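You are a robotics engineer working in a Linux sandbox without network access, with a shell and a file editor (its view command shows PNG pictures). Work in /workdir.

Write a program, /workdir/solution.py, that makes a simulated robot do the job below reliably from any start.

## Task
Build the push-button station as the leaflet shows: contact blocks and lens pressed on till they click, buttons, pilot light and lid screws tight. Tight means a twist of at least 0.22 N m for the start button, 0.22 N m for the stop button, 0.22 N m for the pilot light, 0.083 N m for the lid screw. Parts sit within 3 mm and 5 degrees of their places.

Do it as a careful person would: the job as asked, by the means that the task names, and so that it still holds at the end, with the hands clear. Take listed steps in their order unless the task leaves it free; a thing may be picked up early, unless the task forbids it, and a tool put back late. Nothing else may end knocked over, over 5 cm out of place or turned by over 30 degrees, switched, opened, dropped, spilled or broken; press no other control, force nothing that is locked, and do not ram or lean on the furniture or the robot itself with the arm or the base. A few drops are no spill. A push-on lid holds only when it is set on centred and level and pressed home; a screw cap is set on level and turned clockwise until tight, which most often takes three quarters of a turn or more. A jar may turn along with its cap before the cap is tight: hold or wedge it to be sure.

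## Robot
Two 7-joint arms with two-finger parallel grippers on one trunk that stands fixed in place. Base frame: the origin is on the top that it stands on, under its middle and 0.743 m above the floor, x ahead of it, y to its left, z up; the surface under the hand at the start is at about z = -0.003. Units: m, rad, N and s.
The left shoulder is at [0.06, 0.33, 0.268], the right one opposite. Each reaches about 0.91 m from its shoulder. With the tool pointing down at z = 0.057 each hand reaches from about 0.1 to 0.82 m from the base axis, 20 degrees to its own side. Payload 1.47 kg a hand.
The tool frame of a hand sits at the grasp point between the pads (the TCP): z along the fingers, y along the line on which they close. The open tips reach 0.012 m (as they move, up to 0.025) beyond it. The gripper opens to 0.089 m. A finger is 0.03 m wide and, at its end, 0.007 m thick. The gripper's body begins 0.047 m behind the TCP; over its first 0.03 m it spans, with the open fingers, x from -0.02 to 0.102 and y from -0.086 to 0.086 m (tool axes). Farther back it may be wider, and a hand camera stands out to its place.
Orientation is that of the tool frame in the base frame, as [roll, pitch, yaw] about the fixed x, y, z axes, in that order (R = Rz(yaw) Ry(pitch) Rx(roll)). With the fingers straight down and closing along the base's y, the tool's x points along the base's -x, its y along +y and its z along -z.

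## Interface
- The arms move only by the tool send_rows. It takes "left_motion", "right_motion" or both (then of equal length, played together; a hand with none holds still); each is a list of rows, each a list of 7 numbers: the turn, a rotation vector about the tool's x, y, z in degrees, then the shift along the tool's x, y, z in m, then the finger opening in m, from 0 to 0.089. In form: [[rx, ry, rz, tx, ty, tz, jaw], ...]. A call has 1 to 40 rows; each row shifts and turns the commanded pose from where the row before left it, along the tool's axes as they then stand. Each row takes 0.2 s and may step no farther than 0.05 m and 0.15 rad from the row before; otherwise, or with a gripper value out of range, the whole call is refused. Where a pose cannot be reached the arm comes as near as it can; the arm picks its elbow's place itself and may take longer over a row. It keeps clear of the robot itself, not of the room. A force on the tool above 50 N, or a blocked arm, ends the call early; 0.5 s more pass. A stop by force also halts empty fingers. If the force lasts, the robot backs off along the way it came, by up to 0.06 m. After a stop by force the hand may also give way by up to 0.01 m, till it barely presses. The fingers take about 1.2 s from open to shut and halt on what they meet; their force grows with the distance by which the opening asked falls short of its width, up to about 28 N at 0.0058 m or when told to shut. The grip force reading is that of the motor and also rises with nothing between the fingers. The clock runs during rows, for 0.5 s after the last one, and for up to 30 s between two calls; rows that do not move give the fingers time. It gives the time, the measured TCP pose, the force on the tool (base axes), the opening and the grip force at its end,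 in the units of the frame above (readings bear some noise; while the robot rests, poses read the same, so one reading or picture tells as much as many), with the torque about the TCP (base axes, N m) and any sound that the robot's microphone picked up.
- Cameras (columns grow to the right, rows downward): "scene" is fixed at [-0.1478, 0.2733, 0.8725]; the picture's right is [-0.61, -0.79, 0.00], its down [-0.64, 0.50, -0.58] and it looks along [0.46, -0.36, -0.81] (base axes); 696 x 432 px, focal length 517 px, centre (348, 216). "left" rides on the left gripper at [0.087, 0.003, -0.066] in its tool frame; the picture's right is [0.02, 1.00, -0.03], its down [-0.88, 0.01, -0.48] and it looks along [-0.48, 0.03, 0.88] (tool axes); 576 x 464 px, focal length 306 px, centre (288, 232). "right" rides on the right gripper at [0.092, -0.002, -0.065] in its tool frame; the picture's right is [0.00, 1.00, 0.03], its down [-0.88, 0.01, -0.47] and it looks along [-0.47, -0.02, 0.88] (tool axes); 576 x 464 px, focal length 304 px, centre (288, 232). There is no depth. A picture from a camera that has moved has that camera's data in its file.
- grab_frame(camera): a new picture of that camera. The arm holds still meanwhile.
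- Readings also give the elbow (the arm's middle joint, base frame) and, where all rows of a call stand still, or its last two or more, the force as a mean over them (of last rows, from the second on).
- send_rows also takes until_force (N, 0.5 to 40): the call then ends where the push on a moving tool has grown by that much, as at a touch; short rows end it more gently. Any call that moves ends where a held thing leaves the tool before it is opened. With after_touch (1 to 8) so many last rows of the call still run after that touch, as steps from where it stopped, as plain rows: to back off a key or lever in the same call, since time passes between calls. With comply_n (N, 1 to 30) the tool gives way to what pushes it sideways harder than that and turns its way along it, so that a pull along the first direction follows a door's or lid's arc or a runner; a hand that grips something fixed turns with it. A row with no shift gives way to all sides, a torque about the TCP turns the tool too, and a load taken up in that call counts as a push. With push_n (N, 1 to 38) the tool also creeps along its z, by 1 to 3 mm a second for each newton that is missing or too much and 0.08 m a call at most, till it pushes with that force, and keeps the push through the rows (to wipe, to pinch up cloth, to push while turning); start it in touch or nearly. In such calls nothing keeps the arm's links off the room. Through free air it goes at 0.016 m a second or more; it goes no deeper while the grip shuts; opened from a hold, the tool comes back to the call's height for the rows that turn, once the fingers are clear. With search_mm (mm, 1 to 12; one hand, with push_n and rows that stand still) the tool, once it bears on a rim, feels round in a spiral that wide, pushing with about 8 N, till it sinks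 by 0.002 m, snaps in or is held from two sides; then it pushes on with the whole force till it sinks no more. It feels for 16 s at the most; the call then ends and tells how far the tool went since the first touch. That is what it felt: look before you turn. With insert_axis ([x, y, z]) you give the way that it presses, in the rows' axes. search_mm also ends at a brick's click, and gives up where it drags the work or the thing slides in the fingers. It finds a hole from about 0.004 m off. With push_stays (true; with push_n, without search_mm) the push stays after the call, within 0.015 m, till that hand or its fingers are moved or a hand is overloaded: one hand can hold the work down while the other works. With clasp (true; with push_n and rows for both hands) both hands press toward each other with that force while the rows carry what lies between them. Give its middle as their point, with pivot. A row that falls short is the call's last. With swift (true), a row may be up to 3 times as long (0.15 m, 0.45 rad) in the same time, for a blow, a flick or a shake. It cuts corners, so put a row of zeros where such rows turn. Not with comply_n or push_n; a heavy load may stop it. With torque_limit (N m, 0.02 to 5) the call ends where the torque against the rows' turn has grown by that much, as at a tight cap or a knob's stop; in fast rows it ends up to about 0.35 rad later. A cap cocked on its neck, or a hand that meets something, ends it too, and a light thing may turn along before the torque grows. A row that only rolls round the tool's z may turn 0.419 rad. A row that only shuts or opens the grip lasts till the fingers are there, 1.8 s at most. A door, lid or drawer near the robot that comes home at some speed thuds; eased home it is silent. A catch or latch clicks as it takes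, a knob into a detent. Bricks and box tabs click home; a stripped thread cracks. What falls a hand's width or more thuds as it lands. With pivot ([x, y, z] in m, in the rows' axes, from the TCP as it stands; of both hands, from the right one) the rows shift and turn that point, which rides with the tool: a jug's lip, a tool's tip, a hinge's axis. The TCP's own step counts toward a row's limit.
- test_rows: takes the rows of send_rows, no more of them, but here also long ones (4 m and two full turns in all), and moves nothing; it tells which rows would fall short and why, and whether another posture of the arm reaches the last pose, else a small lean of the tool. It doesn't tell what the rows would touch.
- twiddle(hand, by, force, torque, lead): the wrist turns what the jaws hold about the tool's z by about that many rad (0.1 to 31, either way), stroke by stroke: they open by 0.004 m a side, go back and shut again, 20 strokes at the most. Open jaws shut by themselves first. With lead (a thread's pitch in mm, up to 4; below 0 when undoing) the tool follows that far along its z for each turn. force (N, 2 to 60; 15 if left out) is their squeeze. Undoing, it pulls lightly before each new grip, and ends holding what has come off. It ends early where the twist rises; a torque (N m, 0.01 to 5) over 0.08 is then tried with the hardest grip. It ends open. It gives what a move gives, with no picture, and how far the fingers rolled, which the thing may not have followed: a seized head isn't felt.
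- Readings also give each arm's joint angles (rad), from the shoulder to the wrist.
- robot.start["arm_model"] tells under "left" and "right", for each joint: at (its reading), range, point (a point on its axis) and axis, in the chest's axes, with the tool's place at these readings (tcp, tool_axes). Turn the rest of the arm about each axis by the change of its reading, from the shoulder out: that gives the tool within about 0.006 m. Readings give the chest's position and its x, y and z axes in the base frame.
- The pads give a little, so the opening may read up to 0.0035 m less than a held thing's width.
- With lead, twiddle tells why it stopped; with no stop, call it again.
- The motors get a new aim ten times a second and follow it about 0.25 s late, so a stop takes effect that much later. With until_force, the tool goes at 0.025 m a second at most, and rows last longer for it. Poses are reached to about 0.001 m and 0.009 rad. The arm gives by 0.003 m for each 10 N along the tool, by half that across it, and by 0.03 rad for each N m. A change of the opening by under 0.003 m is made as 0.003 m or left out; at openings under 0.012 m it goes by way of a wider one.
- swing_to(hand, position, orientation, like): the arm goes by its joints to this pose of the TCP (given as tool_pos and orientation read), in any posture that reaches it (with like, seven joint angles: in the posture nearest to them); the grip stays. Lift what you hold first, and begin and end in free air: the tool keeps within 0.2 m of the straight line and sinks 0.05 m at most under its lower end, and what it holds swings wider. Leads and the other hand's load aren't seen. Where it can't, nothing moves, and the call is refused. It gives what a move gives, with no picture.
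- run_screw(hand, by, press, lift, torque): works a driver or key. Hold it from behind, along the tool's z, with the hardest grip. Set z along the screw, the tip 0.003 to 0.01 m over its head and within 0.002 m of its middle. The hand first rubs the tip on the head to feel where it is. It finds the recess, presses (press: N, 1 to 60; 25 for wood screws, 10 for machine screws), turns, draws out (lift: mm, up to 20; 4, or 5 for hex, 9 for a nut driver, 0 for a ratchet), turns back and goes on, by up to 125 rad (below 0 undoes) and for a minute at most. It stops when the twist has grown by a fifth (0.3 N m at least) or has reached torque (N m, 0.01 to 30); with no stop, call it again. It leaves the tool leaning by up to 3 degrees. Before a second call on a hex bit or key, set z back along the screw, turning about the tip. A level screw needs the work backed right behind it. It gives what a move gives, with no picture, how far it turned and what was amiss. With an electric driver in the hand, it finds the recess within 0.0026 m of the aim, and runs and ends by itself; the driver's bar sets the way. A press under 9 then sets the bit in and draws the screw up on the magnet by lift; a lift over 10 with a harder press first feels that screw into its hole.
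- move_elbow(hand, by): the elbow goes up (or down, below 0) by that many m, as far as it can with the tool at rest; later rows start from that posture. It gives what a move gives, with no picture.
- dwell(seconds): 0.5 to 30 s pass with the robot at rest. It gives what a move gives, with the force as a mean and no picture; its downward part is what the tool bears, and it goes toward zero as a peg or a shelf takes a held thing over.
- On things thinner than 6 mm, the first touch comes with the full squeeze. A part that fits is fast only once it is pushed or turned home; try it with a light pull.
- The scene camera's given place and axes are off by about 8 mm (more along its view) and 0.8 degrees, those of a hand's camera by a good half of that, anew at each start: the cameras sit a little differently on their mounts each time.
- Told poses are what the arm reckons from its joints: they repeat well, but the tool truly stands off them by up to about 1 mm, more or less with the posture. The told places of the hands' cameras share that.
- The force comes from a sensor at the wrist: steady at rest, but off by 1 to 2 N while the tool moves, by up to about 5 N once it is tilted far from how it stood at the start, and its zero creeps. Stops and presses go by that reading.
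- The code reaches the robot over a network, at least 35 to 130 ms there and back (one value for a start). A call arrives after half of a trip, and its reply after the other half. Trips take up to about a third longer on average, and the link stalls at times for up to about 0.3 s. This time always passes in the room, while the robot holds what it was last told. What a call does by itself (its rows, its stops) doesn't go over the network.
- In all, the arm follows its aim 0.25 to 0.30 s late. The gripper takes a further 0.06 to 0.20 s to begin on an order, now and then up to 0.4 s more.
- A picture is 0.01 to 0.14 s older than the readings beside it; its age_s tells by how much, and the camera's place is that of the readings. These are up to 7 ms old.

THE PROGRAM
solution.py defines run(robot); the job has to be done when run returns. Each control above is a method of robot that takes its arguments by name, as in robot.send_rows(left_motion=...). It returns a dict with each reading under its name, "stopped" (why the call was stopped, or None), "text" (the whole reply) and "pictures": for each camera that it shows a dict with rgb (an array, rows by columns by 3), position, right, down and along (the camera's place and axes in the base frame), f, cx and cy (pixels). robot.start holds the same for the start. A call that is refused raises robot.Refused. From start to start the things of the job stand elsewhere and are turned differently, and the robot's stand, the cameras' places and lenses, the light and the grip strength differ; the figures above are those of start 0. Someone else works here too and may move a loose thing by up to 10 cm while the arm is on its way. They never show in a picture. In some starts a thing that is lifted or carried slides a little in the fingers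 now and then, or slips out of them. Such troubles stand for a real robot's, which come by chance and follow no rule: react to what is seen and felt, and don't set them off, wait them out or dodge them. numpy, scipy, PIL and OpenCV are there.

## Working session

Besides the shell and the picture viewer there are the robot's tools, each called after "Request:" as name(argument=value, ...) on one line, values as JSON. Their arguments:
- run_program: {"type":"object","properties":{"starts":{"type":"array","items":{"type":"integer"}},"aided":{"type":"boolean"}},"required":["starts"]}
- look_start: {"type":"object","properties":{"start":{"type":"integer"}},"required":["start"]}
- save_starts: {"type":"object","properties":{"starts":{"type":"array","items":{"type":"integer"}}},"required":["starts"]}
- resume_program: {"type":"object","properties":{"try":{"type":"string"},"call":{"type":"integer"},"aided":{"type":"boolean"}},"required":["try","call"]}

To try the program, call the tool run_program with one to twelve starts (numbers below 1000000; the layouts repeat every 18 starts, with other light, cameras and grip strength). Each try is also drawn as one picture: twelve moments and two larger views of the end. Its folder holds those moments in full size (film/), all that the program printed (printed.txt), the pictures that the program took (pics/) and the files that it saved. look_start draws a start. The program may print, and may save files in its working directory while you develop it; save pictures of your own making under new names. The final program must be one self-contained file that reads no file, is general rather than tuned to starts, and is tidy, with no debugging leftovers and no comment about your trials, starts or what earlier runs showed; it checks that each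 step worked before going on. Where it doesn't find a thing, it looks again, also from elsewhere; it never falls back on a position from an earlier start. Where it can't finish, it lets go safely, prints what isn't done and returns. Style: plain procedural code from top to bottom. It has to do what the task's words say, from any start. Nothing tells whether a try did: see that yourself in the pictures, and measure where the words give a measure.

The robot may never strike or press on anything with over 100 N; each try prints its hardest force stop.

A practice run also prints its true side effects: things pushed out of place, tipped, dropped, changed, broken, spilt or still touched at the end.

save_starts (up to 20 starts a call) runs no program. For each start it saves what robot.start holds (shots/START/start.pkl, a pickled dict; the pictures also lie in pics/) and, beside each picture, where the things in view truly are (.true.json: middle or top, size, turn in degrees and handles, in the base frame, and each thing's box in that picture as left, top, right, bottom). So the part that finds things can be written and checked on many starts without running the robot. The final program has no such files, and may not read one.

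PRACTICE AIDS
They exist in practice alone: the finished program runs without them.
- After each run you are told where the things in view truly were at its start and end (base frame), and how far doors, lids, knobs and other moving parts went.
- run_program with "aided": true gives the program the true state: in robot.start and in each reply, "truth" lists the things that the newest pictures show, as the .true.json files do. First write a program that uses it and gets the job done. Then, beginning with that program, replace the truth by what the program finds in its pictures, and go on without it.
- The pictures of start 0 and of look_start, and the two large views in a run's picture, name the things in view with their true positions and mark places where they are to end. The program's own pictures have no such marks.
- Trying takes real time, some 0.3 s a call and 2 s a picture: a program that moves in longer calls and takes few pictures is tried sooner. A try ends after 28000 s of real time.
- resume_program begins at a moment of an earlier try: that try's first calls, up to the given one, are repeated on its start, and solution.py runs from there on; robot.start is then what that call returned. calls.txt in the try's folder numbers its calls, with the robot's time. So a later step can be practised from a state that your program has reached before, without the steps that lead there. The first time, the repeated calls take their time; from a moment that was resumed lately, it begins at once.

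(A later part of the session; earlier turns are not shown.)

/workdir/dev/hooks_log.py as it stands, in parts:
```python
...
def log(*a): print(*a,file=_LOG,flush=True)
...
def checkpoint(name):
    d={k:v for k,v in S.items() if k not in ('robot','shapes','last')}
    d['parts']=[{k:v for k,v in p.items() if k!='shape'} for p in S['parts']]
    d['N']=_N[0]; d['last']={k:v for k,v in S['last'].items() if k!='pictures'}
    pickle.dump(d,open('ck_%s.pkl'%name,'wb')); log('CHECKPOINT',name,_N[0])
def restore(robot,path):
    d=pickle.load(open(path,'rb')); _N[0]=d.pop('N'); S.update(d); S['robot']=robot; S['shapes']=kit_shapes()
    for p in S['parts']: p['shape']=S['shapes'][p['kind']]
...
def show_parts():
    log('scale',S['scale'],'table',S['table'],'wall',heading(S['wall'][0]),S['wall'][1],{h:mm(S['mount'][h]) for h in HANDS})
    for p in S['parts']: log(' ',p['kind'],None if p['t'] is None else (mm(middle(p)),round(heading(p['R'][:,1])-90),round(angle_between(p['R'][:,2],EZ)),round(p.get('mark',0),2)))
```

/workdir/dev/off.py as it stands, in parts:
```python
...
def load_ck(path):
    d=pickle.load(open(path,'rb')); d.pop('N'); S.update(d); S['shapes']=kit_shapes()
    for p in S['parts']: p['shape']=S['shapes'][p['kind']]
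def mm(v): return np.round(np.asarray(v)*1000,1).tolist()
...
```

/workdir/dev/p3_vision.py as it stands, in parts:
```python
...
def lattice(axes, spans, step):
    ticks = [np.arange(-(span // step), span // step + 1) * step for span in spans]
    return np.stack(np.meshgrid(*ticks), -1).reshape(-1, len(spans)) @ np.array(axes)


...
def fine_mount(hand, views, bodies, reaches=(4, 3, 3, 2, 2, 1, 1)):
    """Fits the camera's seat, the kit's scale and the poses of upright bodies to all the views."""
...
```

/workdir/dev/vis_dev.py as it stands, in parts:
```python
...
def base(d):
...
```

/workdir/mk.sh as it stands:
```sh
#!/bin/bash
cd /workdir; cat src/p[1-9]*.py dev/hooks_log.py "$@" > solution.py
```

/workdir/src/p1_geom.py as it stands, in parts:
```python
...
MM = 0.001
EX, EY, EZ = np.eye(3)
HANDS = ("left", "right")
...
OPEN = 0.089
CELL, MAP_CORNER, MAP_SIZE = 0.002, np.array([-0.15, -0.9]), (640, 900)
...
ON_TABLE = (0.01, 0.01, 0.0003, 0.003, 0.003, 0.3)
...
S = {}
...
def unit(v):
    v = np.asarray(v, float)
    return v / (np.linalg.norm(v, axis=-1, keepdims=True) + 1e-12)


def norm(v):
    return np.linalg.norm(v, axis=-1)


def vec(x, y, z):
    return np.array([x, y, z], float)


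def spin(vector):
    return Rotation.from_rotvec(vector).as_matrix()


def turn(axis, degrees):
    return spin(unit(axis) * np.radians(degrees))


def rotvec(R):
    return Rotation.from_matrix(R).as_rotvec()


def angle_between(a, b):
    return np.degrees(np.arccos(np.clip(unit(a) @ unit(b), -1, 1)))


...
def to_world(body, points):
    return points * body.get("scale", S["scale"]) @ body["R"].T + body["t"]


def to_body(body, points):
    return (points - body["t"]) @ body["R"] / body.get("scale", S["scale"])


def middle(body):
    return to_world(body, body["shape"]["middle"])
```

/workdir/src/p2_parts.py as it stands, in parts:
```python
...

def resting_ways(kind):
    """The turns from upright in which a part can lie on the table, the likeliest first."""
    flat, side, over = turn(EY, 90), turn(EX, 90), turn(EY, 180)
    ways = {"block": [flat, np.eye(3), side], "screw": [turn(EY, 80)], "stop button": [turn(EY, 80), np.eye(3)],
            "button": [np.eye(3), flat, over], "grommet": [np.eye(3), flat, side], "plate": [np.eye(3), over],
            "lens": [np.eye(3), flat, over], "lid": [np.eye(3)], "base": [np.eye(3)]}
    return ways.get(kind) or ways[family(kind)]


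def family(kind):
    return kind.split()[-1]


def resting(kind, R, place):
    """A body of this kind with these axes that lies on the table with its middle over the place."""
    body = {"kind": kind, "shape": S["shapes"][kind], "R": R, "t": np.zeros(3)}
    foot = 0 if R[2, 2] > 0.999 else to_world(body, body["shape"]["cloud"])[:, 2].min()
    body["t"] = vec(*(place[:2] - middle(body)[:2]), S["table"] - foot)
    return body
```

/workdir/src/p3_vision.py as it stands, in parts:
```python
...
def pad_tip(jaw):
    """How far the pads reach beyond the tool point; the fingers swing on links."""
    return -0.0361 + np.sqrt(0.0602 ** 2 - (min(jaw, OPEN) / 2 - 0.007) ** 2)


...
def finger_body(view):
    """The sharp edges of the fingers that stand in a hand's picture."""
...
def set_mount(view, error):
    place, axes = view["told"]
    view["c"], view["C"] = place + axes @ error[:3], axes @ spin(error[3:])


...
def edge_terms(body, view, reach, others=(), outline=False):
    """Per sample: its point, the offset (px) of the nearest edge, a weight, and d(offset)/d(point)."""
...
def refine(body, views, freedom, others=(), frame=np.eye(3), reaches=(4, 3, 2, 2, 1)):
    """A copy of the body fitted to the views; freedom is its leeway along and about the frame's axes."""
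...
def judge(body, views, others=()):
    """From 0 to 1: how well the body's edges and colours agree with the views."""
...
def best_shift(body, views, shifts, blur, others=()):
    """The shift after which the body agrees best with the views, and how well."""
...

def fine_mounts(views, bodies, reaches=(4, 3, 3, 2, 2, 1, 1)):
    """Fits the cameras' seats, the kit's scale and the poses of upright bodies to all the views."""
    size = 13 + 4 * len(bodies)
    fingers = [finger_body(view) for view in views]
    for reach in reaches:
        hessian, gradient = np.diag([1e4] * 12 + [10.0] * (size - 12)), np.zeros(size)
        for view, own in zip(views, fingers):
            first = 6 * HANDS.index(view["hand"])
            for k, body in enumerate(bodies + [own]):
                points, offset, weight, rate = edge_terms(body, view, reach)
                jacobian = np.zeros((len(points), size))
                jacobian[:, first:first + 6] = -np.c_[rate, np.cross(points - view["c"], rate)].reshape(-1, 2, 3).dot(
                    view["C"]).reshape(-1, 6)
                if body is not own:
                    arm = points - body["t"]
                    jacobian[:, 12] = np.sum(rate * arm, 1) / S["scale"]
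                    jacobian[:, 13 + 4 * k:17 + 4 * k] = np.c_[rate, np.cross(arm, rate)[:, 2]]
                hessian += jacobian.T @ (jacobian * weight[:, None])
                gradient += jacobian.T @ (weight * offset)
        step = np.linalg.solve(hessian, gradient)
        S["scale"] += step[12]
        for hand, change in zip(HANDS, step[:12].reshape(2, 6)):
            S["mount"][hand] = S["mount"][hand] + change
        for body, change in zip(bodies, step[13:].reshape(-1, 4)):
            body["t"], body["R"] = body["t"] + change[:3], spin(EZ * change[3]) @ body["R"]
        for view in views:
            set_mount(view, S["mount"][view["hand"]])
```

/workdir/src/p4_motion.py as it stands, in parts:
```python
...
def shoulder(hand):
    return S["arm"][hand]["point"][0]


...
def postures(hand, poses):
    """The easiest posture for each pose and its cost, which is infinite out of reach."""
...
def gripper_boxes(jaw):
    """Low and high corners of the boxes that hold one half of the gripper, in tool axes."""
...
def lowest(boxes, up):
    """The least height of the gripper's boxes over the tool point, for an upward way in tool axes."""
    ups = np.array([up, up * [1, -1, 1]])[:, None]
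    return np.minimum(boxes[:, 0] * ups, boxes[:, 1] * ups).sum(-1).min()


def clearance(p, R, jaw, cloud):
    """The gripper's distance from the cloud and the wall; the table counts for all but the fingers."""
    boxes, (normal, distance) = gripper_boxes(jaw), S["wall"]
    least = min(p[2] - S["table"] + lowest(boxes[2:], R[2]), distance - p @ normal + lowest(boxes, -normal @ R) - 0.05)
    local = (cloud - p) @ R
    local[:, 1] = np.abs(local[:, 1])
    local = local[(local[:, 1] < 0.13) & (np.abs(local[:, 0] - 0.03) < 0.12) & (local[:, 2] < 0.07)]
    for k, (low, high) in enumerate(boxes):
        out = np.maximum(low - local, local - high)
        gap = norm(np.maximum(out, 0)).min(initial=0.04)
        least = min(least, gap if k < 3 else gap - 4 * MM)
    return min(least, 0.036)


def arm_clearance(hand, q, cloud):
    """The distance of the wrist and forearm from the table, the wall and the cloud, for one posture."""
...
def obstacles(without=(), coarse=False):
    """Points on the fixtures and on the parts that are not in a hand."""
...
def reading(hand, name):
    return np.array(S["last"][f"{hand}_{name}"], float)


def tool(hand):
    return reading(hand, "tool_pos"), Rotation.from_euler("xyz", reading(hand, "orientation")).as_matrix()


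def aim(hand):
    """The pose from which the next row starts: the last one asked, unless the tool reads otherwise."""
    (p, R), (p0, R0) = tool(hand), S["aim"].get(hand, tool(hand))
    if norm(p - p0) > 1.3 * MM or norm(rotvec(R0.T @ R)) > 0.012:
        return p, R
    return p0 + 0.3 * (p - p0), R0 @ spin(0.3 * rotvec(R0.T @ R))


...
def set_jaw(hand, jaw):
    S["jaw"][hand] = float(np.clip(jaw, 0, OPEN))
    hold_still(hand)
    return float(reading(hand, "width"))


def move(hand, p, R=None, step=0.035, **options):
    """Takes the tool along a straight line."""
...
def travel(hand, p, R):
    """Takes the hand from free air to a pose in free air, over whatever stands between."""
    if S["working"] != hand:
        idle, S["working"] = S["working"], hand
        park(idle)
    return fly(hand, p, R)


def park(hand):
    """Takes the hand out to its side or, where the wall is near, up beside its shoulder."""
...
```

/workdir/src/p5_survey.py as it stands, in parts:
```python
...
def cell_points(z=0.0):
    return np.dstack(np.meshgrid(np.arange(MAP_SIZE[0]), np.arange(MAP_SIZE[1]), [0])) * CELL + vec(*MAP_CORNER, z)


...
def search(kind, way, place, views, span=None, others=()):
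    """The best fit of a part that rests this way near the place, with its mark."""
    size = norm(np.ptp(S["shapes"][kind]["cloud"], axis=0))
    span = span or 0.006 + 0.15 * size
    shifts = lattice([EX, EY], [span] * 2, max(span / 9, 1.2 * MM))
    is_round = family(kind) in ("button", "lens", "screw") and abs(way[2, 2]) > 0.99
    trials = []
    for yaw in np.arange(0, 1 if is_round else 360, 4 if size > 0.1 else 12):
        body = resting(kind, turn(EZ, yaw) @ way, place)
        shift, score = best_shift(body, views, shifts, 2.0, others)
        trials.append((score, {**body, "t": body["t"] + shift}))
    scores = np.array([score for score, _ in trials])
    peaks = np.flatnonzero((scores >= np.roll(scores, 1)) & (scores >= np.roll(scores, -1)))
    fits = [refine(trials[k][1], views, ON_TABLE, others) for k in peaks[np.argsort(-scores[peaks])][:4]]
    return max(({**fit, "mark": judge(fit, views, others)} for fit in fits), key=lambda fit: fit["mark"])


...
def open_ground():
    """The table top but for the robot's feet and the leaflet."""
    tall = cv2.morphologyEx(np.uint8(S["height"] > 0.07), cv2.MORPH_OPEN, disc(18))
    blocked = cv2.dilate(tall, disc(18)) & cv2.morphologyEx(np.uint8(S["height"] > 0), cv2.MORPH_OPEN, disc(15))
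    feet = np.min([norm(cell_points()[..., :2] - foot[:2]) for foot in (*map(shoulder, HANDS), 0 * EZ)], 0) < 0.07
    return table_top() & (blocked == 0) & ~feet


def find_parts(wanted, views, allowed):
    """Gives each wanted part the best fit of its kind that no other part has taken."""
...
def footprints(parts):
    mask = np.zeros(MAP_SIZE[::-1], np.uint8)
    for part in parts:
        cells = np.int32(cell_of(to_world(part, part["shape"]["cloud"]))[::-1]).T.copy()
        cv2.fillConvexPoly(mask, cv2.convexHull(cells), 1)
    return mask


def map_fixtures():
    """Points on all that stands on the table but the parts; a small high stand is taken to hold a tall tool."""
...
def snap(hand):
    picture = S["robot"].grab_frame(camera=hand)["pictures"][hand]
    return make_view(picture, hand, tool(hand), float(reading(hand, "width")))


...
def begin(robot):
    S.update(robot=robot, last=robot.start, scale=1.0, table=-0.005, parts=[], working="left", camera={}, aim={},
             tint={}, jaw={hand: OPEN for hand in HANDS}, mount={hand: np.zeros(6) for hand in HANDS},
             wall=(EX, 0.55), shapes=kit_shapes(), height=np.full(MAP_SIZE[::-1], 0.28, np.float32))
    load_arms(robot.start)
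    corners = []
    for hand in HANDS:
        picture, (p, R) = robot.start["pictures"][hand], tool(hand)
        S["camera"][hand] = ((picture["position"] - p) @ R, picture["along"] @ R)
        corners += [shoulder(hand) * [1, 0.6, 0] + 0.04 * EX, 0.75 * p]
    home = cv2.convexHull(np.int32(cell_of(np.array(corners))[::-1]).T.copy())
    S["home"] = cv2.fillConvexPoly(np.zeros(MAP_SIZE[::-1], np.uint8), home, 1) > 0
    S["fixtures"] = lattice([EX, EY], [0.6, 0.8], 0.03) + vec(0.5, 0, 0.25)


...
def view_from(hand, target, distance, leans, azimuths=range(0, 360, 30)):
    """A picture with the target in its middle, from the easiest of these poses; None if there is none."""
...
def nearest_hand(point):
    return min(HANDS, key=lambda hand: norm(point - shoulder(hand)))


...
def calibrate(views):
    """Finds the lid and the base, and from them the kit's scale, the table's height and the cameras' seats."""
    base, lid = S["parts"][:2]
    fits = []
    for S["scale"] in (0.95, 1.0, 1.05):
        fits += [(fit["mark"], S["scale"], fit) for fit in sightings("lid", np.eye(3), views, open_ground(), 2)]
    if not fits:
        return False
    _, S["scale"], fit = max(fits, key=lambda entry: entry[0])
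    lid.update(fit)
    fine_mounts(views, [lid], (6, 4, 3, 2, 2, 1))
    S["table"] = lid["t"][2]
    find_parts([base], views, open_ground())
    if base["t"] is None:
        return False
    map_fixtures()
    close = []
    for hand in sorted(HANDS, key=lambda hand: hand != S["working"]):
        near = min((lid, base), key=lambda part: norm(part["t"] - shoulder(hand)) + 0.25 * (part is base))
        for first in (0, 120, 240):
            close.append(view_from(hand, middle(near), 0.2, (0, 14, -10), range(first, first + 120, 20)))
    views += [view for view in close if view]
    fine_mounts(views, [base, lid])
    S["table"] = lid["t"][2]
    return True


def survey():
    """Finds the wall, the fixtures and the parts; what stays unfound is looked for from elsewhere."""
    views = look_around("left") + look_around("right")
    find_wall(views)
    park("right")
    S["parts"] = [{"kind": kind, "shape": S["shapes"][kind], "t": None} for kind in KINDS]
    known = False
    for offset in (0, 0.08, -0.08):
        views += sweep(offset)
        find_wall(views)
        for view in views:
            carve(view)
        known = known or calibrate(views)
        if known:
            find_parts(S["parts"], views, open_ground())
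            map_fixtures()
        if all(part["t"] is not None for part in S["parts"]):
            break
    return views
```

View /workdir/v/a.png

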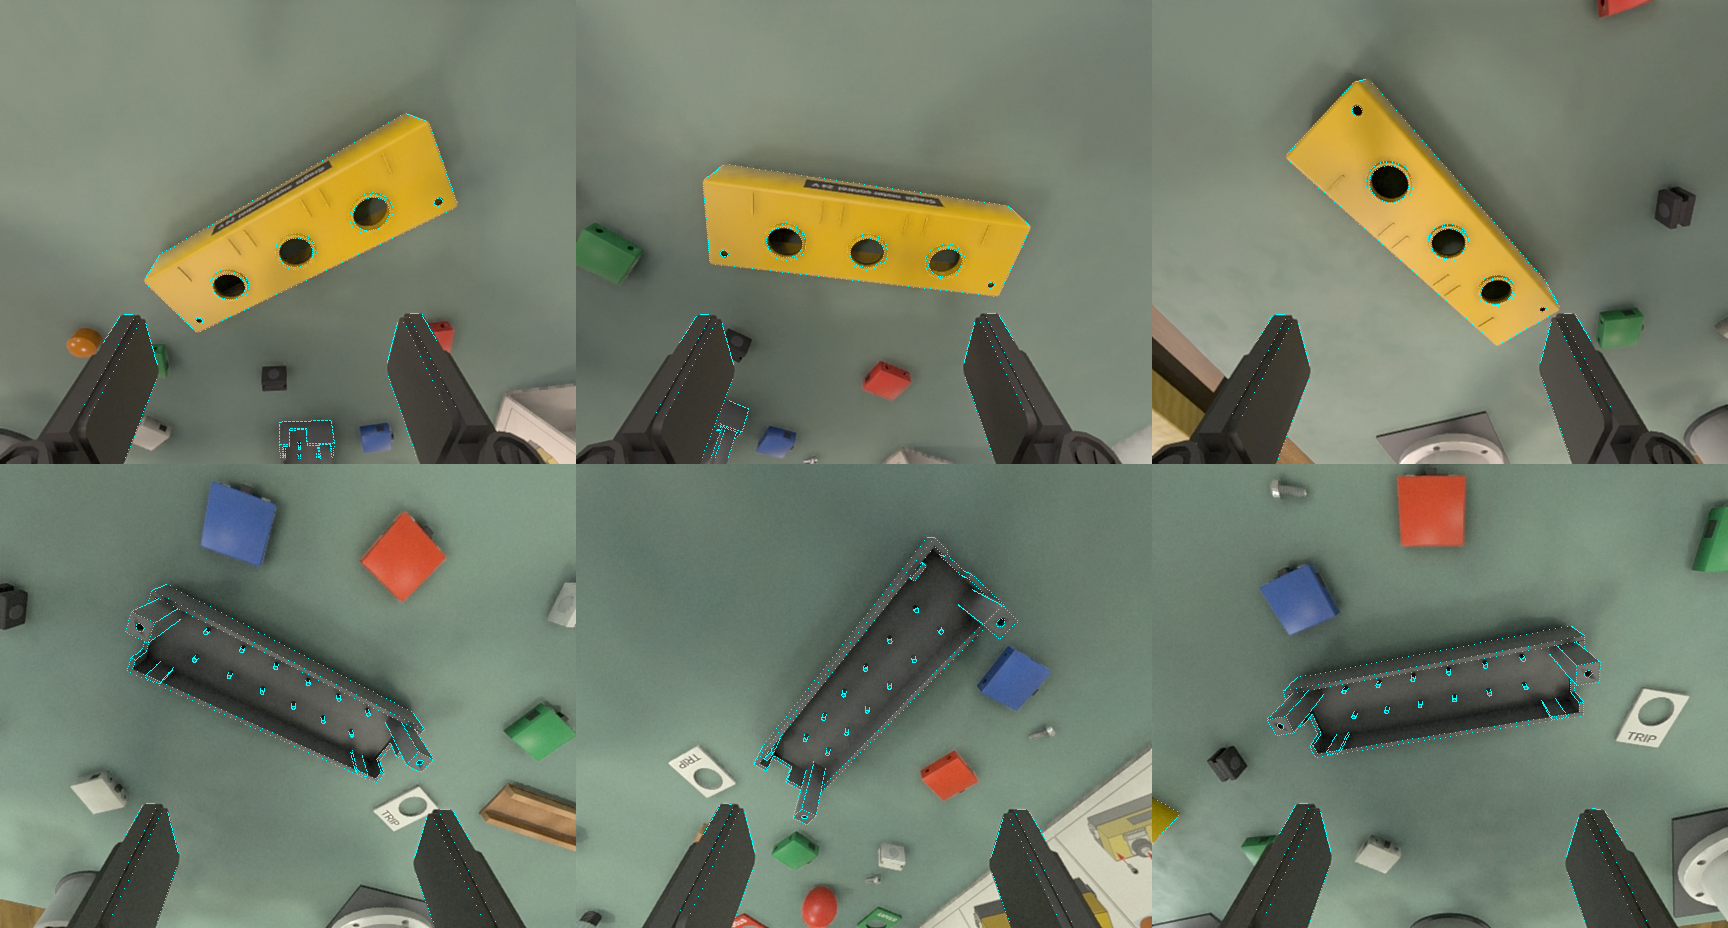

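```bash
cd /workdir && python - <<'EOF'
p=open('src/p3_vision.py').read()
i=p.index('def fine_mounts')
p=p[:i]+'''def fine_mount(hand, views, bodies, reaches=(4, 4, 3, 3, 3, 2, 2, 2, 1, 1)):
    """Fits the camera's seat, the kit's scale and the poses of upright bodies to the hand's views."""
    size, views = 7 + 4 * len(bodies), [view for view in views if view["hand"] == hand]
    fingers = [finger_body(view) for view in views]
    for reach in reaches:
        hessian, gradient = np.diag([1e4] * 6 + [10.0] * (size - 6)), np.zeros(size)
        for view, own in zip(views, fingers):
            for k, body in enumerate(bodies + [own]):
                points, offset, weight, rate = edge_terms(body, view, reach)
                jacobian = np.zeros((len(points), size))
                jacobian[:, :6] = -np.c_[rate @ view["C"], np.cross(points - view["c"], rate) @ view["C"]]
                if body is not own:
                    arm = points - body["t"]
                    jacobian[:, 6] = np.sum(rate * arm, 1) / S["scale"]
                    jacobian[:, 7 + 4 * k:11 + 4 * k] = np.c_[rate, np.cross(arm, rate)[:, 2]]
                hessian += jacobian.T @ (jacobian * weight[:, None])
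                gradient += jacobian.T @ (weight * offset)
        step = np.linalg.solve(hessian, gradient)
        S["mount"][hand], S["scale"] = S["mount"][hand] + step[:6], S["scale"] + step[6]
        for body, change in zip(bodies, step[7:].reshape(-1, 4)):
            body["t"], body["R"] = body["t"] + change[:3], spin(EZ * change[3]) @ body["R"]
        for view in views:
            set_mount(view, S["mount"][hand])
'''
open('src/p3_vision.py','w').write(p)

p=open('src/p5_survey.py').read()
i=p.index('    fine_mounts(views, [lid], (6, 4'); j=p.index('def survey')
p=p[:i]+'''    fine_mount(nearest_hand(lid["t"]), views, [lid], (6, 4, 3, 2, 2, 1))
    S["table"] = lid["t"][2]
    find_parts([base], views, open_ground())
    if base["t"] is None:
        return False
    map_fixtures()
    scales = []
    for hand in sorted(HANDS, key=lambda hand: hand != S["working"]):
        near = min((lid, base), key=lambda part: norm(part["t"] - shoulder(hand)) + 0.25 * (part is base))
        close = [view_from(hand, middle(near), 0.2, (0, 14, -10, 28), range(first, first + 120, 20))
                 for first in (0, 120, 240)]
        views += [view for view in close if view]
        fine_mount(hand, views, [base, lid])
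        S["level"][hand] = near["t"][2]
        scales += [S["scale"]] * (1 + 10 * sum(map(bool, close)) * (2 if near is lid else 1))
    S["scale"], S["table"] = np.mean(scales), S["level"][S["working"]]
    return True


'''+p[j:]
p=p.replace('tint={}, jaw=','tint={}, level={}, jaw=')
open('src/p5_survey.py','w').write(p)
p=open('src/p4_motion.py').read()
p=p.replace('''        park(idle)
''','''        park(idle)
        S["table"] = S["level"].get(hand, S["table"])
''')
open('src/p4_motion.py','w').write(p)
p=open('src/p2_parts.py').read()
p=p.replace('''def resting_ways(kind):''','''def grip_faces(kind, up):
    """Where the pads may bear: the closing axis, the width, and the face's half length, foot and top."""
    flats = {"base": [(EY, 58, 30, 2, 24)], "lid": [(EY, 58.2, 30, 2, 32)],
             "block": [(EX, 11.4, 17.9, 0, 33), (EY, 35.8, 5.7, 0, 33)],
             "grommet": [(EX, 14, 11, 1, 17), (EY, 23.8, 6, 1, 17)], "plate": [(EX, 36, 20, 0, 4), (EY, 48, 17, 0, 4)]}
    rounds = {"stop button": (38, 2, 31, 41), "button": (31, 2, 13.3, 25.2), "lens": (24, 2, 0, 11.7),
              "screw": (9, 1.5, 13, 16)}
    if family(kind) in flats:
        return flats[family(kind)]
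    axes = [turn(EZ, k)[:, 0] for k in range(0, 180, 15)] if abs(up[2]) > 0.9 else [unit(np.cross(EZ, up))]
    return [(axis, *(rounds.get(kind) or rounds[family(kind)])) for axis in axes]


def is_round(kind):
    return family(kind) in ("button", "lens", "screw")


def resting_ways(kind):''')
open('src/p2_parts.py','w').write(p)
p=open('src/p5_survey.py').read()
p=p.replace('''    is_round = family(kind) in ("button", "lens", "screw") and abs(way[2, 2]) > 0.99
''','').replace('1 if is_round else 360','1 if is_round(kind) and abs(way[2, 2]) > 0.99 else 360')
open('src/p5_survey.py','w').write(p)
EOF
cat > src/p6_handle.py <<'EOF'


# ---------------------------------------------------------------- choosing grips
# A grip holds the tool's pose in the part's frame. A floor is a plane in that frame, as an upward
# way and a height, that the fingertips must stay above.

def floor_under(body):
    """The floor that the table makes for a body."""
    return body["R"][2], S["table"] - body["t"][2] + 0.9 * MM


def grips(kind, floors, offsets=(0,)):
    """The grips that cover most of a face of the part and keep the fingertips above the floors."""
    found, scale, ups = [], S["scale"], np.array([up for up, _ in floors])
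    turning = (ups @ ups[0]).min() < 0.7
    for axis, width, half, foot, top in grip_faces(kind, ups[0]):
        if np.abs(ups @ axis).max() > 0.45:
            continue
        centre = vec(*S["shapes"][kind]["middle"][:2], (foot + top) / 2 * MM) * scale
        face = lattice([np.cross(axis, EZ), EZ], [half, (top - foot) / 2], 0.7) * MM * scale
        width, down = width * MM * scale, -unit(ups[0] - axis * (axis @ ups[0]))
        for lean in range(-80, 81, 8) if turning else (0, -20, 20, -40, 40):
            ahead = turn(axis, lean) @ down
            if (ups @ ahead).max() > -0.12:
                continue
            side, slides = np.cross(axis, ahead), np.arange(-14, 14.1) * MM
            depths = np.full(len(slides), (face @ ahead).max() + 5 * MM)
            for up, height in floors:
                spare = (centre + np.outer(slides, side)) @ up - height - 15.7 * MM * abs(side @ up)
                depths = np.minimum(depths, (spare - (width / 2 + 7 * MM) * abs(axis @ up)) / -(ahead @ up))
            cover = np.minimum(14.6 * MM - np.abs(face @ side - slides[:, None]), depths[:, None] - MM - face @ ahead)
            cover = np.clip(cover / (2 * MM), 0, 1).mean(1)
            best = np.argmax(cover * (1 - 8 * np.abs(slides)))
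            for k in {int(np.clip(best + offset, 0, len(slides) - 1)) for offset in offsets}:
                if cover[k] > 0.08:
                    p = centre + side * slides[k] + ahead * (depths[k] - pad_tip(width) - MM)
                    cost = 0.6 * (1 - cover[k]) + 0.03 * abs(k - best) + (0 if turning else 0.04 * abs(lean))
                    found += [{"p": p, "R": np.c_[sign * side, sign * axis, ahead], "width": width, "cost": cost}
                              for sign in (1, -1)]
    return found


def grip_pose(body, grip):
    return body["t"] + body["R"] @ grip["p"], body["R"] @ grip["R"]


def grip_costs(hand, pairs, cloud):
    """For pairs of body and grip: what reach and lack of room cost; infinite where it cannot be done."""
    poses = [grip_pose(body, grip) for body, grip in pairs]
    if not poses:
        return np.zeros(0)
    q, cost = postures(hand, poses)
    for k in np.flatnonzero(np.isfinite(cost)):
        (p, R), jaw = poses[k], pairs[k][1]["width"] + 4 * MM
        near = cloud[np.abs(cloud[:, :2] - (p - 0.1 * R[:, 2])[:2]).max(1) < 0.22]
        room = min(clearance(p + EZ * lift, R, jaw, near) for lift in (0, 0.04))
        room = min(room, arm_clearance(hand, q[k], cloud[::4]))
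        cost[k] += 1.5 * (1 - min(room / 0.015, 1)) ** 2 + 0.002 / room if room > 0.4 * MM else np.inf
    return cost


def choose(part, goals, choices):
    """The best hand, grip and goal for taking the part to one of the goals, with its cost."""
    cloud, plans = obstacles([part]), []
    for hand in HANDS:
        first = grip_costs(hand, [(part, grip) for grip in choices], cloud) + [grip["cost"] for grip in choices]
        ranked = np.argsort(first)[:min(np.isfinite(first).sum(), max(240 // len(goals), 3))]
        pairs = [(goal, choices[k]) for k in ranked for goal in goals]
        costs = grip_costs(hand, pairs, cloud) + np.repeat(first[ranked], len(goals)) + 0.5 * (hand != S["working"])
        plans += [(cost + goal.get("cost", 0), hand, grip, goal) for cost, (goal, grip) in zip(costs, pairs)]
    return min(plans, key=lambda plan: plan[0], default=(np.inf, None, None, None))


def free_spots(part, hands, count=4):
    """Clear places on the table near the part that all these hands reach well."""
    others = [other for other in S["parts"] if other is not part and other["t"] is not None]
    room = cv2.distanceTransform(np.uint8(~S["taken"] & (footprints(others) == 0)), cv2.DIST_L2, 5) * CELL
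    points = cell_points(S["table"])
    score = 10 * np.minimum(room, 0.1) - 0.5 * norm(points - middle(part)) - 0.5 * norm(points - S["parts"][0]["t"])
    for hand in hands:
        score -= 8 * np.maximum(np.abs(norm(points[..., :2] - shoulder(hand)[:2]) - 0.42) - 0.12, 0)
    score[(room < 0.012 + norm(np.ptp(part["shape"]["cloud"], axis=0)) / 2)
          | (points @ S["wall"][0] > S["wall"][1] - 0.18)] = -np.inf
    spots = []
    while len(spots) < count and np.isfinite(score.max()):
        spots.append(points.reshape(-1, 3)[score.argmax()])
        score[norm(points - spots[-1]) < 0.08] = -np.inf
    return spots


# ---------------------------------------------------------------- taking and setting down

def hold(hand, part, offset, axes):
    """Notes how the part sits in the hand."""
    p, R = tool(hand)
    part.update({"held": hand, "in hand": (offset, axes), "t": p + R @ offset, "R": R @ axes})


def tool_for(part, goal):
    """The tool pose that brings the held part to the goal."""
    offset, axes = part["in hand"]
    R = goal["R"] @ axes.T
    return goal["t"] - R @ offset, R


def neighbours(part):
    return [other for other in S["parts"] if other is not part and other["t"] is not None
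            and norm(middle(other) - middle(part)) < (0.14 if {other["kind"], part["kind"]} & {"base", "lid"} else 0.07)]


def settle(part, views):
    """A fresh fit of a part on the table, if it still lies about where it did."""
    others, body = neighbours(part), resting(part["kind"], part["R"], middle(part))
    body["t"] = body["t"] + best_shift(body, views, lattice([EX, EY], [5 * MM] * 2, 0.6 * MM), 1.5, others)[0]
    fit = refine(body, views, ON_TABLE, others, reaches=(6, 4, 3, 2, 2, 1))
    return {**fit, "mark": judge(fit, views, others)}


def fit_in_hand(hand, part, view):
    hold(hand, part, *part["in hand"])
    p, R = tool(hand)
    fit = refine(part, [view], (1.5 * MM, 0.3 * MM, 1.5 * MM, 0.005, 0.05, 0.005), frame=R, reaches=(6, 4, 3, 2, 2, 1))
    note("in hand", part["kind"], mm((fit["t"] - part["t"]) @ R), np.degrees(rotvec(fit["R"] @ part["R"].T) @ R).round(1), judge(fit, [view]))
    hold(hand, part, (fit["t"] - p) @ R, R.T @ fit["R"])


def descend(hand, p, R, force=4.0, before=3 * MM, beyond=3 * MM):
    """Goes down to the pose and a little beyond, the last bit slowly; tells whether it touched."""
    reply = move(hand, p + EZ * before, R, step=0.01, until_force=force + 4)
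    if not reply["stopped"]:
        reply = move(hand, p - EZ * beyond, R, step=MM, until_force=force)
    return bool(reply["stopped"])


def rise(hand, height):
    return move(hand, aim(hand)[0] + EZ * height, step=0.02)


def pick(hand, part, grip):
    p, R = grip_pose(part, grip)
    room = clearance(p, R, grip["width"], obstacles([part]))
    S["jaw"][hand] = min(grip["width"] + 2 * np.clip(room - 1.5 * MM, 2 * MM, 6 * MM), OPEN)
    if not travel(hand, p + 0.065 * EZ, R):
        return False
    fit = settle(part, [snap(hand)])
    note("settle", part["kind"], mm(fit["t"] - part["t"]), np.degrees(rotvec(fit["R"] @ part["R"].T)).round(1), fit["mark"])
    part.update(fit)
    p, R = grip_pose(part, grip)
    move(hand, p + 0.045 * EZ, R)
    move(hand, p, R, step=0.01, until_force=8)
    width = set_jaw(hand, grip["width"] - 7 * MM)
    p, R = tool(hand)
    offset = (part["t"] - p) @ R
    offset[1] = -(grip["p"] @ grip["R"])[1]
    hold(hand, part, offset, grip["R"].T)
    rise(hand, 0.05)
    return True


def let_go(hand, part, gap=4 * MM):
    hold(hand, part, *part["in hand"])
    del part["held"]
    set_jaw(hand, reading(hand, "width") + 2 * gap + 1.5 * MM)


def set_down(hand, part, goal):
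    p, R = tool_for(part, goal)
    if not travel(hand, p + 0.04 * EZ, R):
        return False
    fit_in_hand(hand, part, snap(hand))
    descend(hand, *tool_for(part, goal))
    let_go(hand, part)
    rise(hand, 0.06)
    part.update(resting(part["kind"], goal["R"], middle(part)))
    return True
EOF
cat >> dev/hooks_log.py <<'EOF'
def note(*a): log('   #',*a)
EOF
cat > dev/e4.py <<'EOF'

def run(robot):
    begin(robot)
    pickle.dump(robot.start,open('start.pkl','wb'))
    survey()
    show_parts(); checkpoint('survey')
    part=S['parts'][7]
    t=time.process_time()
    goals=[resting(part['kind'],turn(EZ,yaw),spot) for spot in free_spots(part,['right']) for yaw in range(0,360,30)]
    cost,hand,grip,goal=choose(part,goals,grips(part['kind'],[floor_under(part),floor_under(goals[0])]))
    note(cost,hand,grip,mm(goal['t']),time.process_time()-t)
    pick(hand,part,grip); set_down(hand,part,goal); snap(hand)
    checkpoint('stood')
EOF
./mk.sh dev/e4.py
cat > dev/t5.py <<'EOF'
exec(open('/workdir/dev/off.py').read()); exec(open('/workdir/src/p6_handle.py').read())
load_ck('runs/010_start0/ck_survey.pkl')
for part in S['parts'][2:8]+[S['parts'][15]]:
    t=time.process_time()
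    goals=[resting(part['kind'],turn(EZ,yaw),spot) for spot in free_spots(part,['right']) for yaw in range(0,360,30)]
    G=grips(part['kind'],[floor_under(part),floor_under(goals[0])])
    cost,hand,grip,goal=choose(part,goals,G)
    if hand: 
        R=grip_pose(part,grip)[1]
        print(part['kind'],len(G),round(cost,2),hand,'lean',round(angle_between(R[:,2],-EZ)),'camup',R[2,0]>0,mm(grip['p']),round(grip['cost'],2),mm(goal['t']),round(time.process_time()-t,1))
    else: print(part['kind'],'none')
EOF
export OMP_NUM_THREADS=1 OPENBLAS_NUM_THREADS=1; python dev/t5.py
```

```text
green block 20 1.95 right lean 24 camup False [-23.8, 0.0, 25.6] 0.47 [544.0, -568.0, -2.5] 0.8
green block 20 1.37 right lean 56 camup True [-21.9, 0.0, 32.4] 0.5 [230.0, -82.0, -2.5] 1.5
red block 20 inf left lean 8 camup True [-21.8, 0.0, 20.1] 0.33 [446.0, -160.0, -2.5] 1.3
red block 20 1.33 left lean 24 camup False [-23.9, 0.0, 25.6] 0.47 [434.0, 62.0, -2.5] 1.5
white block 20 1.35 left lean 32 camup False [-24.0, 0.0, 27.5] 0.49 [152.0, -58.0, -2.5] 1.3
blue block 20 inf left lean 8 camup False [-22.0, 0.0, 20.2] 0.34 [230.0, -82.0, -2.5] 1.1
stop button 22 0.61 left lean 56 camup True [-6.0, -0.0, 48.6] 0.0 [230.0, -82.0, -2.5] 1.1
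```

```bash
cd /workdir && python - <<'EOF'
p=open('src/p6_handle.py').read()
p=p.replace('''    cloud, plans = obstacles([part]), []
''','''    cloud, plans = obstacles([part]), []
    choices = [grip for grip in choices if over_table(*grip_pose(goals[0], grip), grip["width"]) > 8 * MM]
''')
open('src/p6_handle.py','w').write(p)
p=open('src/p4_motion.py').read()
p=p.replace('''def clearance(p, R''','''def over_table(p, R, jaw):
    return p[2] - S["table"] + lowest(gripper_boxes(jaw)[2:], R[2])


def clearance(p, R''').replace('min(p[2] - S["table"] + lowest(boxes[2:], R[2]), distance','min(over_table(p, R, jaw), distance')
open('src/p4_motion.py','w').write(p)
EOF
./mk.sh dev/e4.py; export OMP_NUM_THREADS=1 OPENBLAS_NUM_THREADS=1; python dev/t5.py
```

```text
green block 20 1.95 right lean 24 camup False [-23.8, 0.0, 25.6] 0.47 [544.0, -568.0, -2.5] 0.3
green block 20 1.37 right lean 56 camup True [-21.9, 0.0, 32.4] 0.5 [230.0, -82.0, -2.5] 0.7
red block none
red block 20 1.2 left lean 64 camup True [-20.1, 0.0, 29.9] 0.48 [230.0, -82.0, -2.5] 1.5
white block 20 1.35 left lean 32 camup False [-24.0, 0.0, 27.5] 0.49 [152.0, -58.0, -2.5] 0.8
blue block none
stop button 22 0.61 left lean 56 camup True [-6.0, -0.0, 48.6] 0.0 [230.0, -82.0, -2.5] 1.0
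```

Request:
run_program(starts=[0], aided=true)

```text
start 0: the program crashed; ended at 94 s after 58 calls; force stops 0; side effects: none; picture: runs/011_start0/film.png
truly, at the start (base frame, m): button box base middle [0.339, -0.104, 0.024], turned -98.0 degrees; cable grommet middle [0.334, 0.081, 0.006], turned -97.0 degrees; blanking grommet middle [0.457, -0.252, 0.006], turned -76.0 degrees; button box lid middle [0.373, 0.236, 0.015], turned -158.0 degrees; green legend plate middle [0.515, -0.371, -0.001], turned 177.0 degrees; red legend plate middle [0.384, -0.471, -0.001], turned -113.0 degrees; white legend plate middle [0.262, -0.249, -0.001], turned -119.0 degrees; green contact block middle [0.375, -0.3, 0.003], turned 163.0 degrees; green contact block middle [0.223, 0.121, 0.003], turned 79.0 degrees; red contact block middle [0.477, 0.1, 0.003], turned 89.0 degrees; red contact block middle [0.445, -0.141, 0.003], turned 160.0 degrees; white contact block middle [0.186, 0.012, 0.003], turned 127.0 degrees; blue contact block middle [0.429, -0.046, 0.003], turned -178.0 degrees; start button middle [0.209, -0.556, 0.013], turned -30.0 degrees; stop button middle [0.431, -0.365, 0.014], turned -80.0 degrees; pilot light middle [0.159, -0.406, 0.013], turned 155.0 degrees
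truly, at the end (base frame, m): button box base middle [0.339, -0.104, 0.024], turned -98.0 degrees; cable grommet middle [0.334, 0.081, 0.006], turned -97.0 degrees; blanking grommet middle [0.457, -0.252, 0.006], turned -76.0 degrees; button box lid middle [0.373, 0.236, 0.015], turned -158.0 degrees; green legend plate middle [0.515, -0.371, -0.001], turned 177.0 degrees; red legend plate middle [0.384, -0.471, -0.001], turned -113.0 degrees; white legend plate middle [0.262, -0.249, -0.001], turned -119.0 degrees; green contact block middle [0.375, -0.3, 0.003], turned 163.0 degrees; green contact block middle [0.223, 0.121, 0.003], turned 79.0 degrees; red contact block middle [0.477, 0.1, 0.003], turned 89.0 degrees; red contact block middle [0.445, -0.141, 0.003], turned 160.0 degrees; white contact block middle [0.186, 0.012, 0.003], turned 127.0 degrees; blue contact block middle [0.429, -0.046, 0.003], turned -178.0 degrees; start button middle [0.209, -0.556, 0.013], turned -30.0 degrees; stop button middle [0.431, -0.365, 0.014], turned -80.0 degrees; pilot light middle [0.159, -0.406, 0.013], turned 155.0 degrees
Traceback (most recent call last):
  File "solution.py", line 1352, in run
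    note(cost,hand,grip,mm(goal['t']),time.process_time()-t)
                           ~~~~^^^^^
TypeError: 'NoneType' object is not subscriptable
```

```bash
cd /workdir && cat >> src/p6_handle.py <<'EOF'


def upright(body):
    return body["R"][2, 2] > 0.85


def stagings(part, ways, hands):
    """Poses on clear places in which the part could be set down for a new grip."""
    return [resting(part["kind"], turn(EZ, yaw) @ way, spot)
            for way in ways for spot in free_spots(part, hands) for yaw in range(0, 360, 30)]


def plan_step(part, goals, floor):
    """The next carry of the part: to a goal if a grip allows it, else to a place with better grips."""
    kind = part["kind"]
    offsets = (0, -4, 4) if family(kind) in ("block", "grommet") else (0,)

    def last_carry(body):
        choices = grips(kind, [floor_under(body), floor], offsets)
        return choose(body, part, goals, [grip for grip in choices if kind == "screw" or grip["R"][2, 2] < -0.999])

    def carry(body, targets):
        return choose(body, part, targets, grips(kind, [floor_under(body), floor_under(targets[0])]))

    plan = last_carry(part)
    if plan[0] < 6:
        return plan, True
    hands = [min(HANDS, key=lambda hand: norm(goals[0]["t"] - shoulder(hand)))]
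    ready = stagings(part, resting_ways(kind)[:1] if kind == "screw" else [np.eye(3)], hands)
    if kind != "screw":
        plan = carry(part, ready)
    if plan[0] > 3.5:
        same = stagings(part, [nearest_way(part)], hands)
        for body in same[:24]:
            body["cost"] = 1 + min((last_carry(body) if kind == "screw" else carry(body, ready[:12:4]))[0], 8) / 2
        plan = min(plan, carry(part, same[:24]), key=lambda plan: plan[0])
    return plan, False


def nearest_way(body):
    """The body's axes, levelled to the nearest way in which it can rest on the table."""
    up = body["R"][2]
    if is_round(body["kind"]):
        tilt = min((angle_between(way[2], EZ) for way in resting_ways(body["kind"])),
                   key=lambda tilt: abs(tilt - angle_between(up, EZ)))
        level = turn(np.cross(EZ, up) + 1e-9 * EX, tilt)[:, 2]
    else:
        level = np.sign(up) * (np.abs(up) == np.abs(up).max())
    return body["R"] @ turn(np.cross(level, up) + 1e-9 * EX, angle_between(level, up))
EOF
python - <<'EOF'
p=open('/workdir/src/p6_handle.py').read()
p=p.replace('def choose(part, goals, choices):\n    """The best hand, grip and goal for taking the part to one of the goals, with its cost."""','def choose(body, part, goals, choices):\n    """The best hand, grip and goal for taking the part from the body\'s pose to a goal, with the cost."""')
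p=p.replace('[(part, grip) for grip in choices], cloud)','[(body, grip) for grip in choices], cloud)')
open('/workdir/src/p6_handle.py','w').write(p)
EOF
cat > dev/e5.py <<'EOF'

def seat(part,x,y,z,yaw=0):
    base=S['parts'][0]
    return {"kind":part['kind'],"shape":part['shape'],"t":to_world(base,vec(x,y,z)*MM),"R":base['R']@turn(EZ,yaw)}
def bring(part,goals,floor):
    for k in range(4):
        t=time.process_time()
        (cost,hand,grip,goal),last=plan_step(part,goals,floor)
        note('plan',part['kind'],round(cost,2),hand,last,mm(grip['p']),'lean',round(angle_between(grip_pose(part,grip)[1][:,2],-EZ)),mm(goal['t']),round(time.process_time()-t,1))
        pick(hand,part,grip)
        if last: return hand,goal
        set_down(hand,part,goal)
def fit_base(view,others):
    base=S['parts'][0]
    fit=refine(base,[view],(0.003,0.003,0.0005,0.002,0.002,0.02),others,reaches=(6,4,3,2,2,1))
    note('base',mm(fit['t']-base['t']),np.degrees(rotvec(fit['R']@base['R'].T)).round(2),judge(fit,[view],others)); base.update(fit)
def run(robot):
    restore(robot,'/workdir/runs/011_start0/ck_survey.pkl')
    part=S['parts'][2]
    hand,goal=bring(part,[seat(part,-65,4,3.6,y) for y in (0,180)],(EZ,0.020))
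    yaw=0 if goal['R'][:,0]@S['parts'][0]['R'][:,0]>0 else 180
    travel(hand,*tool_for(part,seat(part,-65,4,60,yaw)))
    view=snap(hand); fit_in_hand(hand,part,view); fit_base(view,[part])
    move(hand,*tool_for(part,seat(part,-65,4,14,yaw)),step=0.01,until_force=8)
    view=snap(hand); fit_in_hand(hand,part,view); fit_base(view,[part])
    move(hand,*tool_for(part,seat(part,-65,4,13,yaw)))
    checkpoint('over')
    for z in np.arange(12,-6,-1.5):
        r=move(hand,*tool_for(part,seat(part,-65,4,z,yaw)))
        hold(hand,part,*part['in hand']); note(z,mm(to_body(S['parts'][0],part['t'])))
        if r[hand+'_force'][2]>30: break
    snap(hand)
    let_go(hand,part,0.002); rise(hand,0.05); snap(hand)
EOF
./mk.sh dev/e5.py
```

```text
(no output)
```

Request:
resume_program(try="011_start0", call=58, aided=true)

```text
start 0: the program ran to its end; ended at 158 s after 47 calls; force stops 0; side effects: none; picture: runs/012_start0/film.png
truly, at the start (base frame, m): button box base middle [0.339, -0.104, 0.024], turned -98.0 degrees; cable grommet middle [0.334, 0.081, 0.006], turned -97.0 degrees; blanking grommet middle [0.457, -0.252, 0.006], turned -76.0 degrees; button box lid middle [0.373, 0.236, 0.015], turned -158.0 degrees; green legend plate middle [0.515, -0.371, -0.001], turned 177.0 degrees; red legend plate middle [0.384, -0.471, -0.001], turned -113.0 degrees; white legend plate middle [0.262, -0.249, -0.001], turned -119.0 degrees; green contact block middle [0.375, -0.3, 0.003], turned 163.0 degrees; green contact block middle [0.223, 0.121, 0.003], turned 79.0 degrees; red contact block middle [0.477, 0.1, 0.003], turned 89.0 degrees; red contact block middle [0.445, -0.141, 0.003], turned 160.0 degrees; white contact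 block middle [0.186, 0.012, 0.003], turned 127.0 degrees; blue contact block middle [0.429, -0.046, 0.003], turned -178.0 degrees; start button middle [0.209, -0.556, 0.013], turned -30.0 degrees; stop button middle [0.431, -0.365, 0.014], turned -80.0 degrees; pilot light middle [0.159, -0.406, 0.013], turned 155.0 degrees
truly, at the end (base frame, m): button box base middle [0.335, -0.11, 0.024], turned -97.0 degrees; cable grommet middle [0.334, 0.081, 0.006], turned -97.0 degrees; button box lid middle [0.373, 0.236, 0.015], turned -158.0 degrees; green legend plate middle [0.515, -0.371, -0.001], turned 177.0 degrees; red legend plate middle [0.384, -0.471, -0.001], turned -113.0 degrees; white legend plate middle [0.262, -0.249, -0.001], turned -119.0 degrees; green contact block middle [0.348, -0.047, 0.019], turned -97.0 degrees; green contact block middle [0.223, 0.121, 0.003], turned 79.0 degrees; red contact block middle [0.477, 0.1, 0.003], turned 89.0 degrees; red contact block middle [0.445, -0.141, 0.003], turned 160.0 degrees; white contact block middle [0.186, 0.012, 0.003], turned 127.0 degrees; blue contact block middle [0.429, -0.046, 0.003], turned -178.0 degrees; stop button middle [0.431, -0.365, 0.014], turned -80.0 degrees; pilot light middle [0.159, -0.406, 0.013], turned 155.0 degrees; amber lens middle [0.181, 0.155, 0.004], turned 25.0 degrees; button station leaflet middle [0.661, -0.215, 0.134], turned -90.0 degrees
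```

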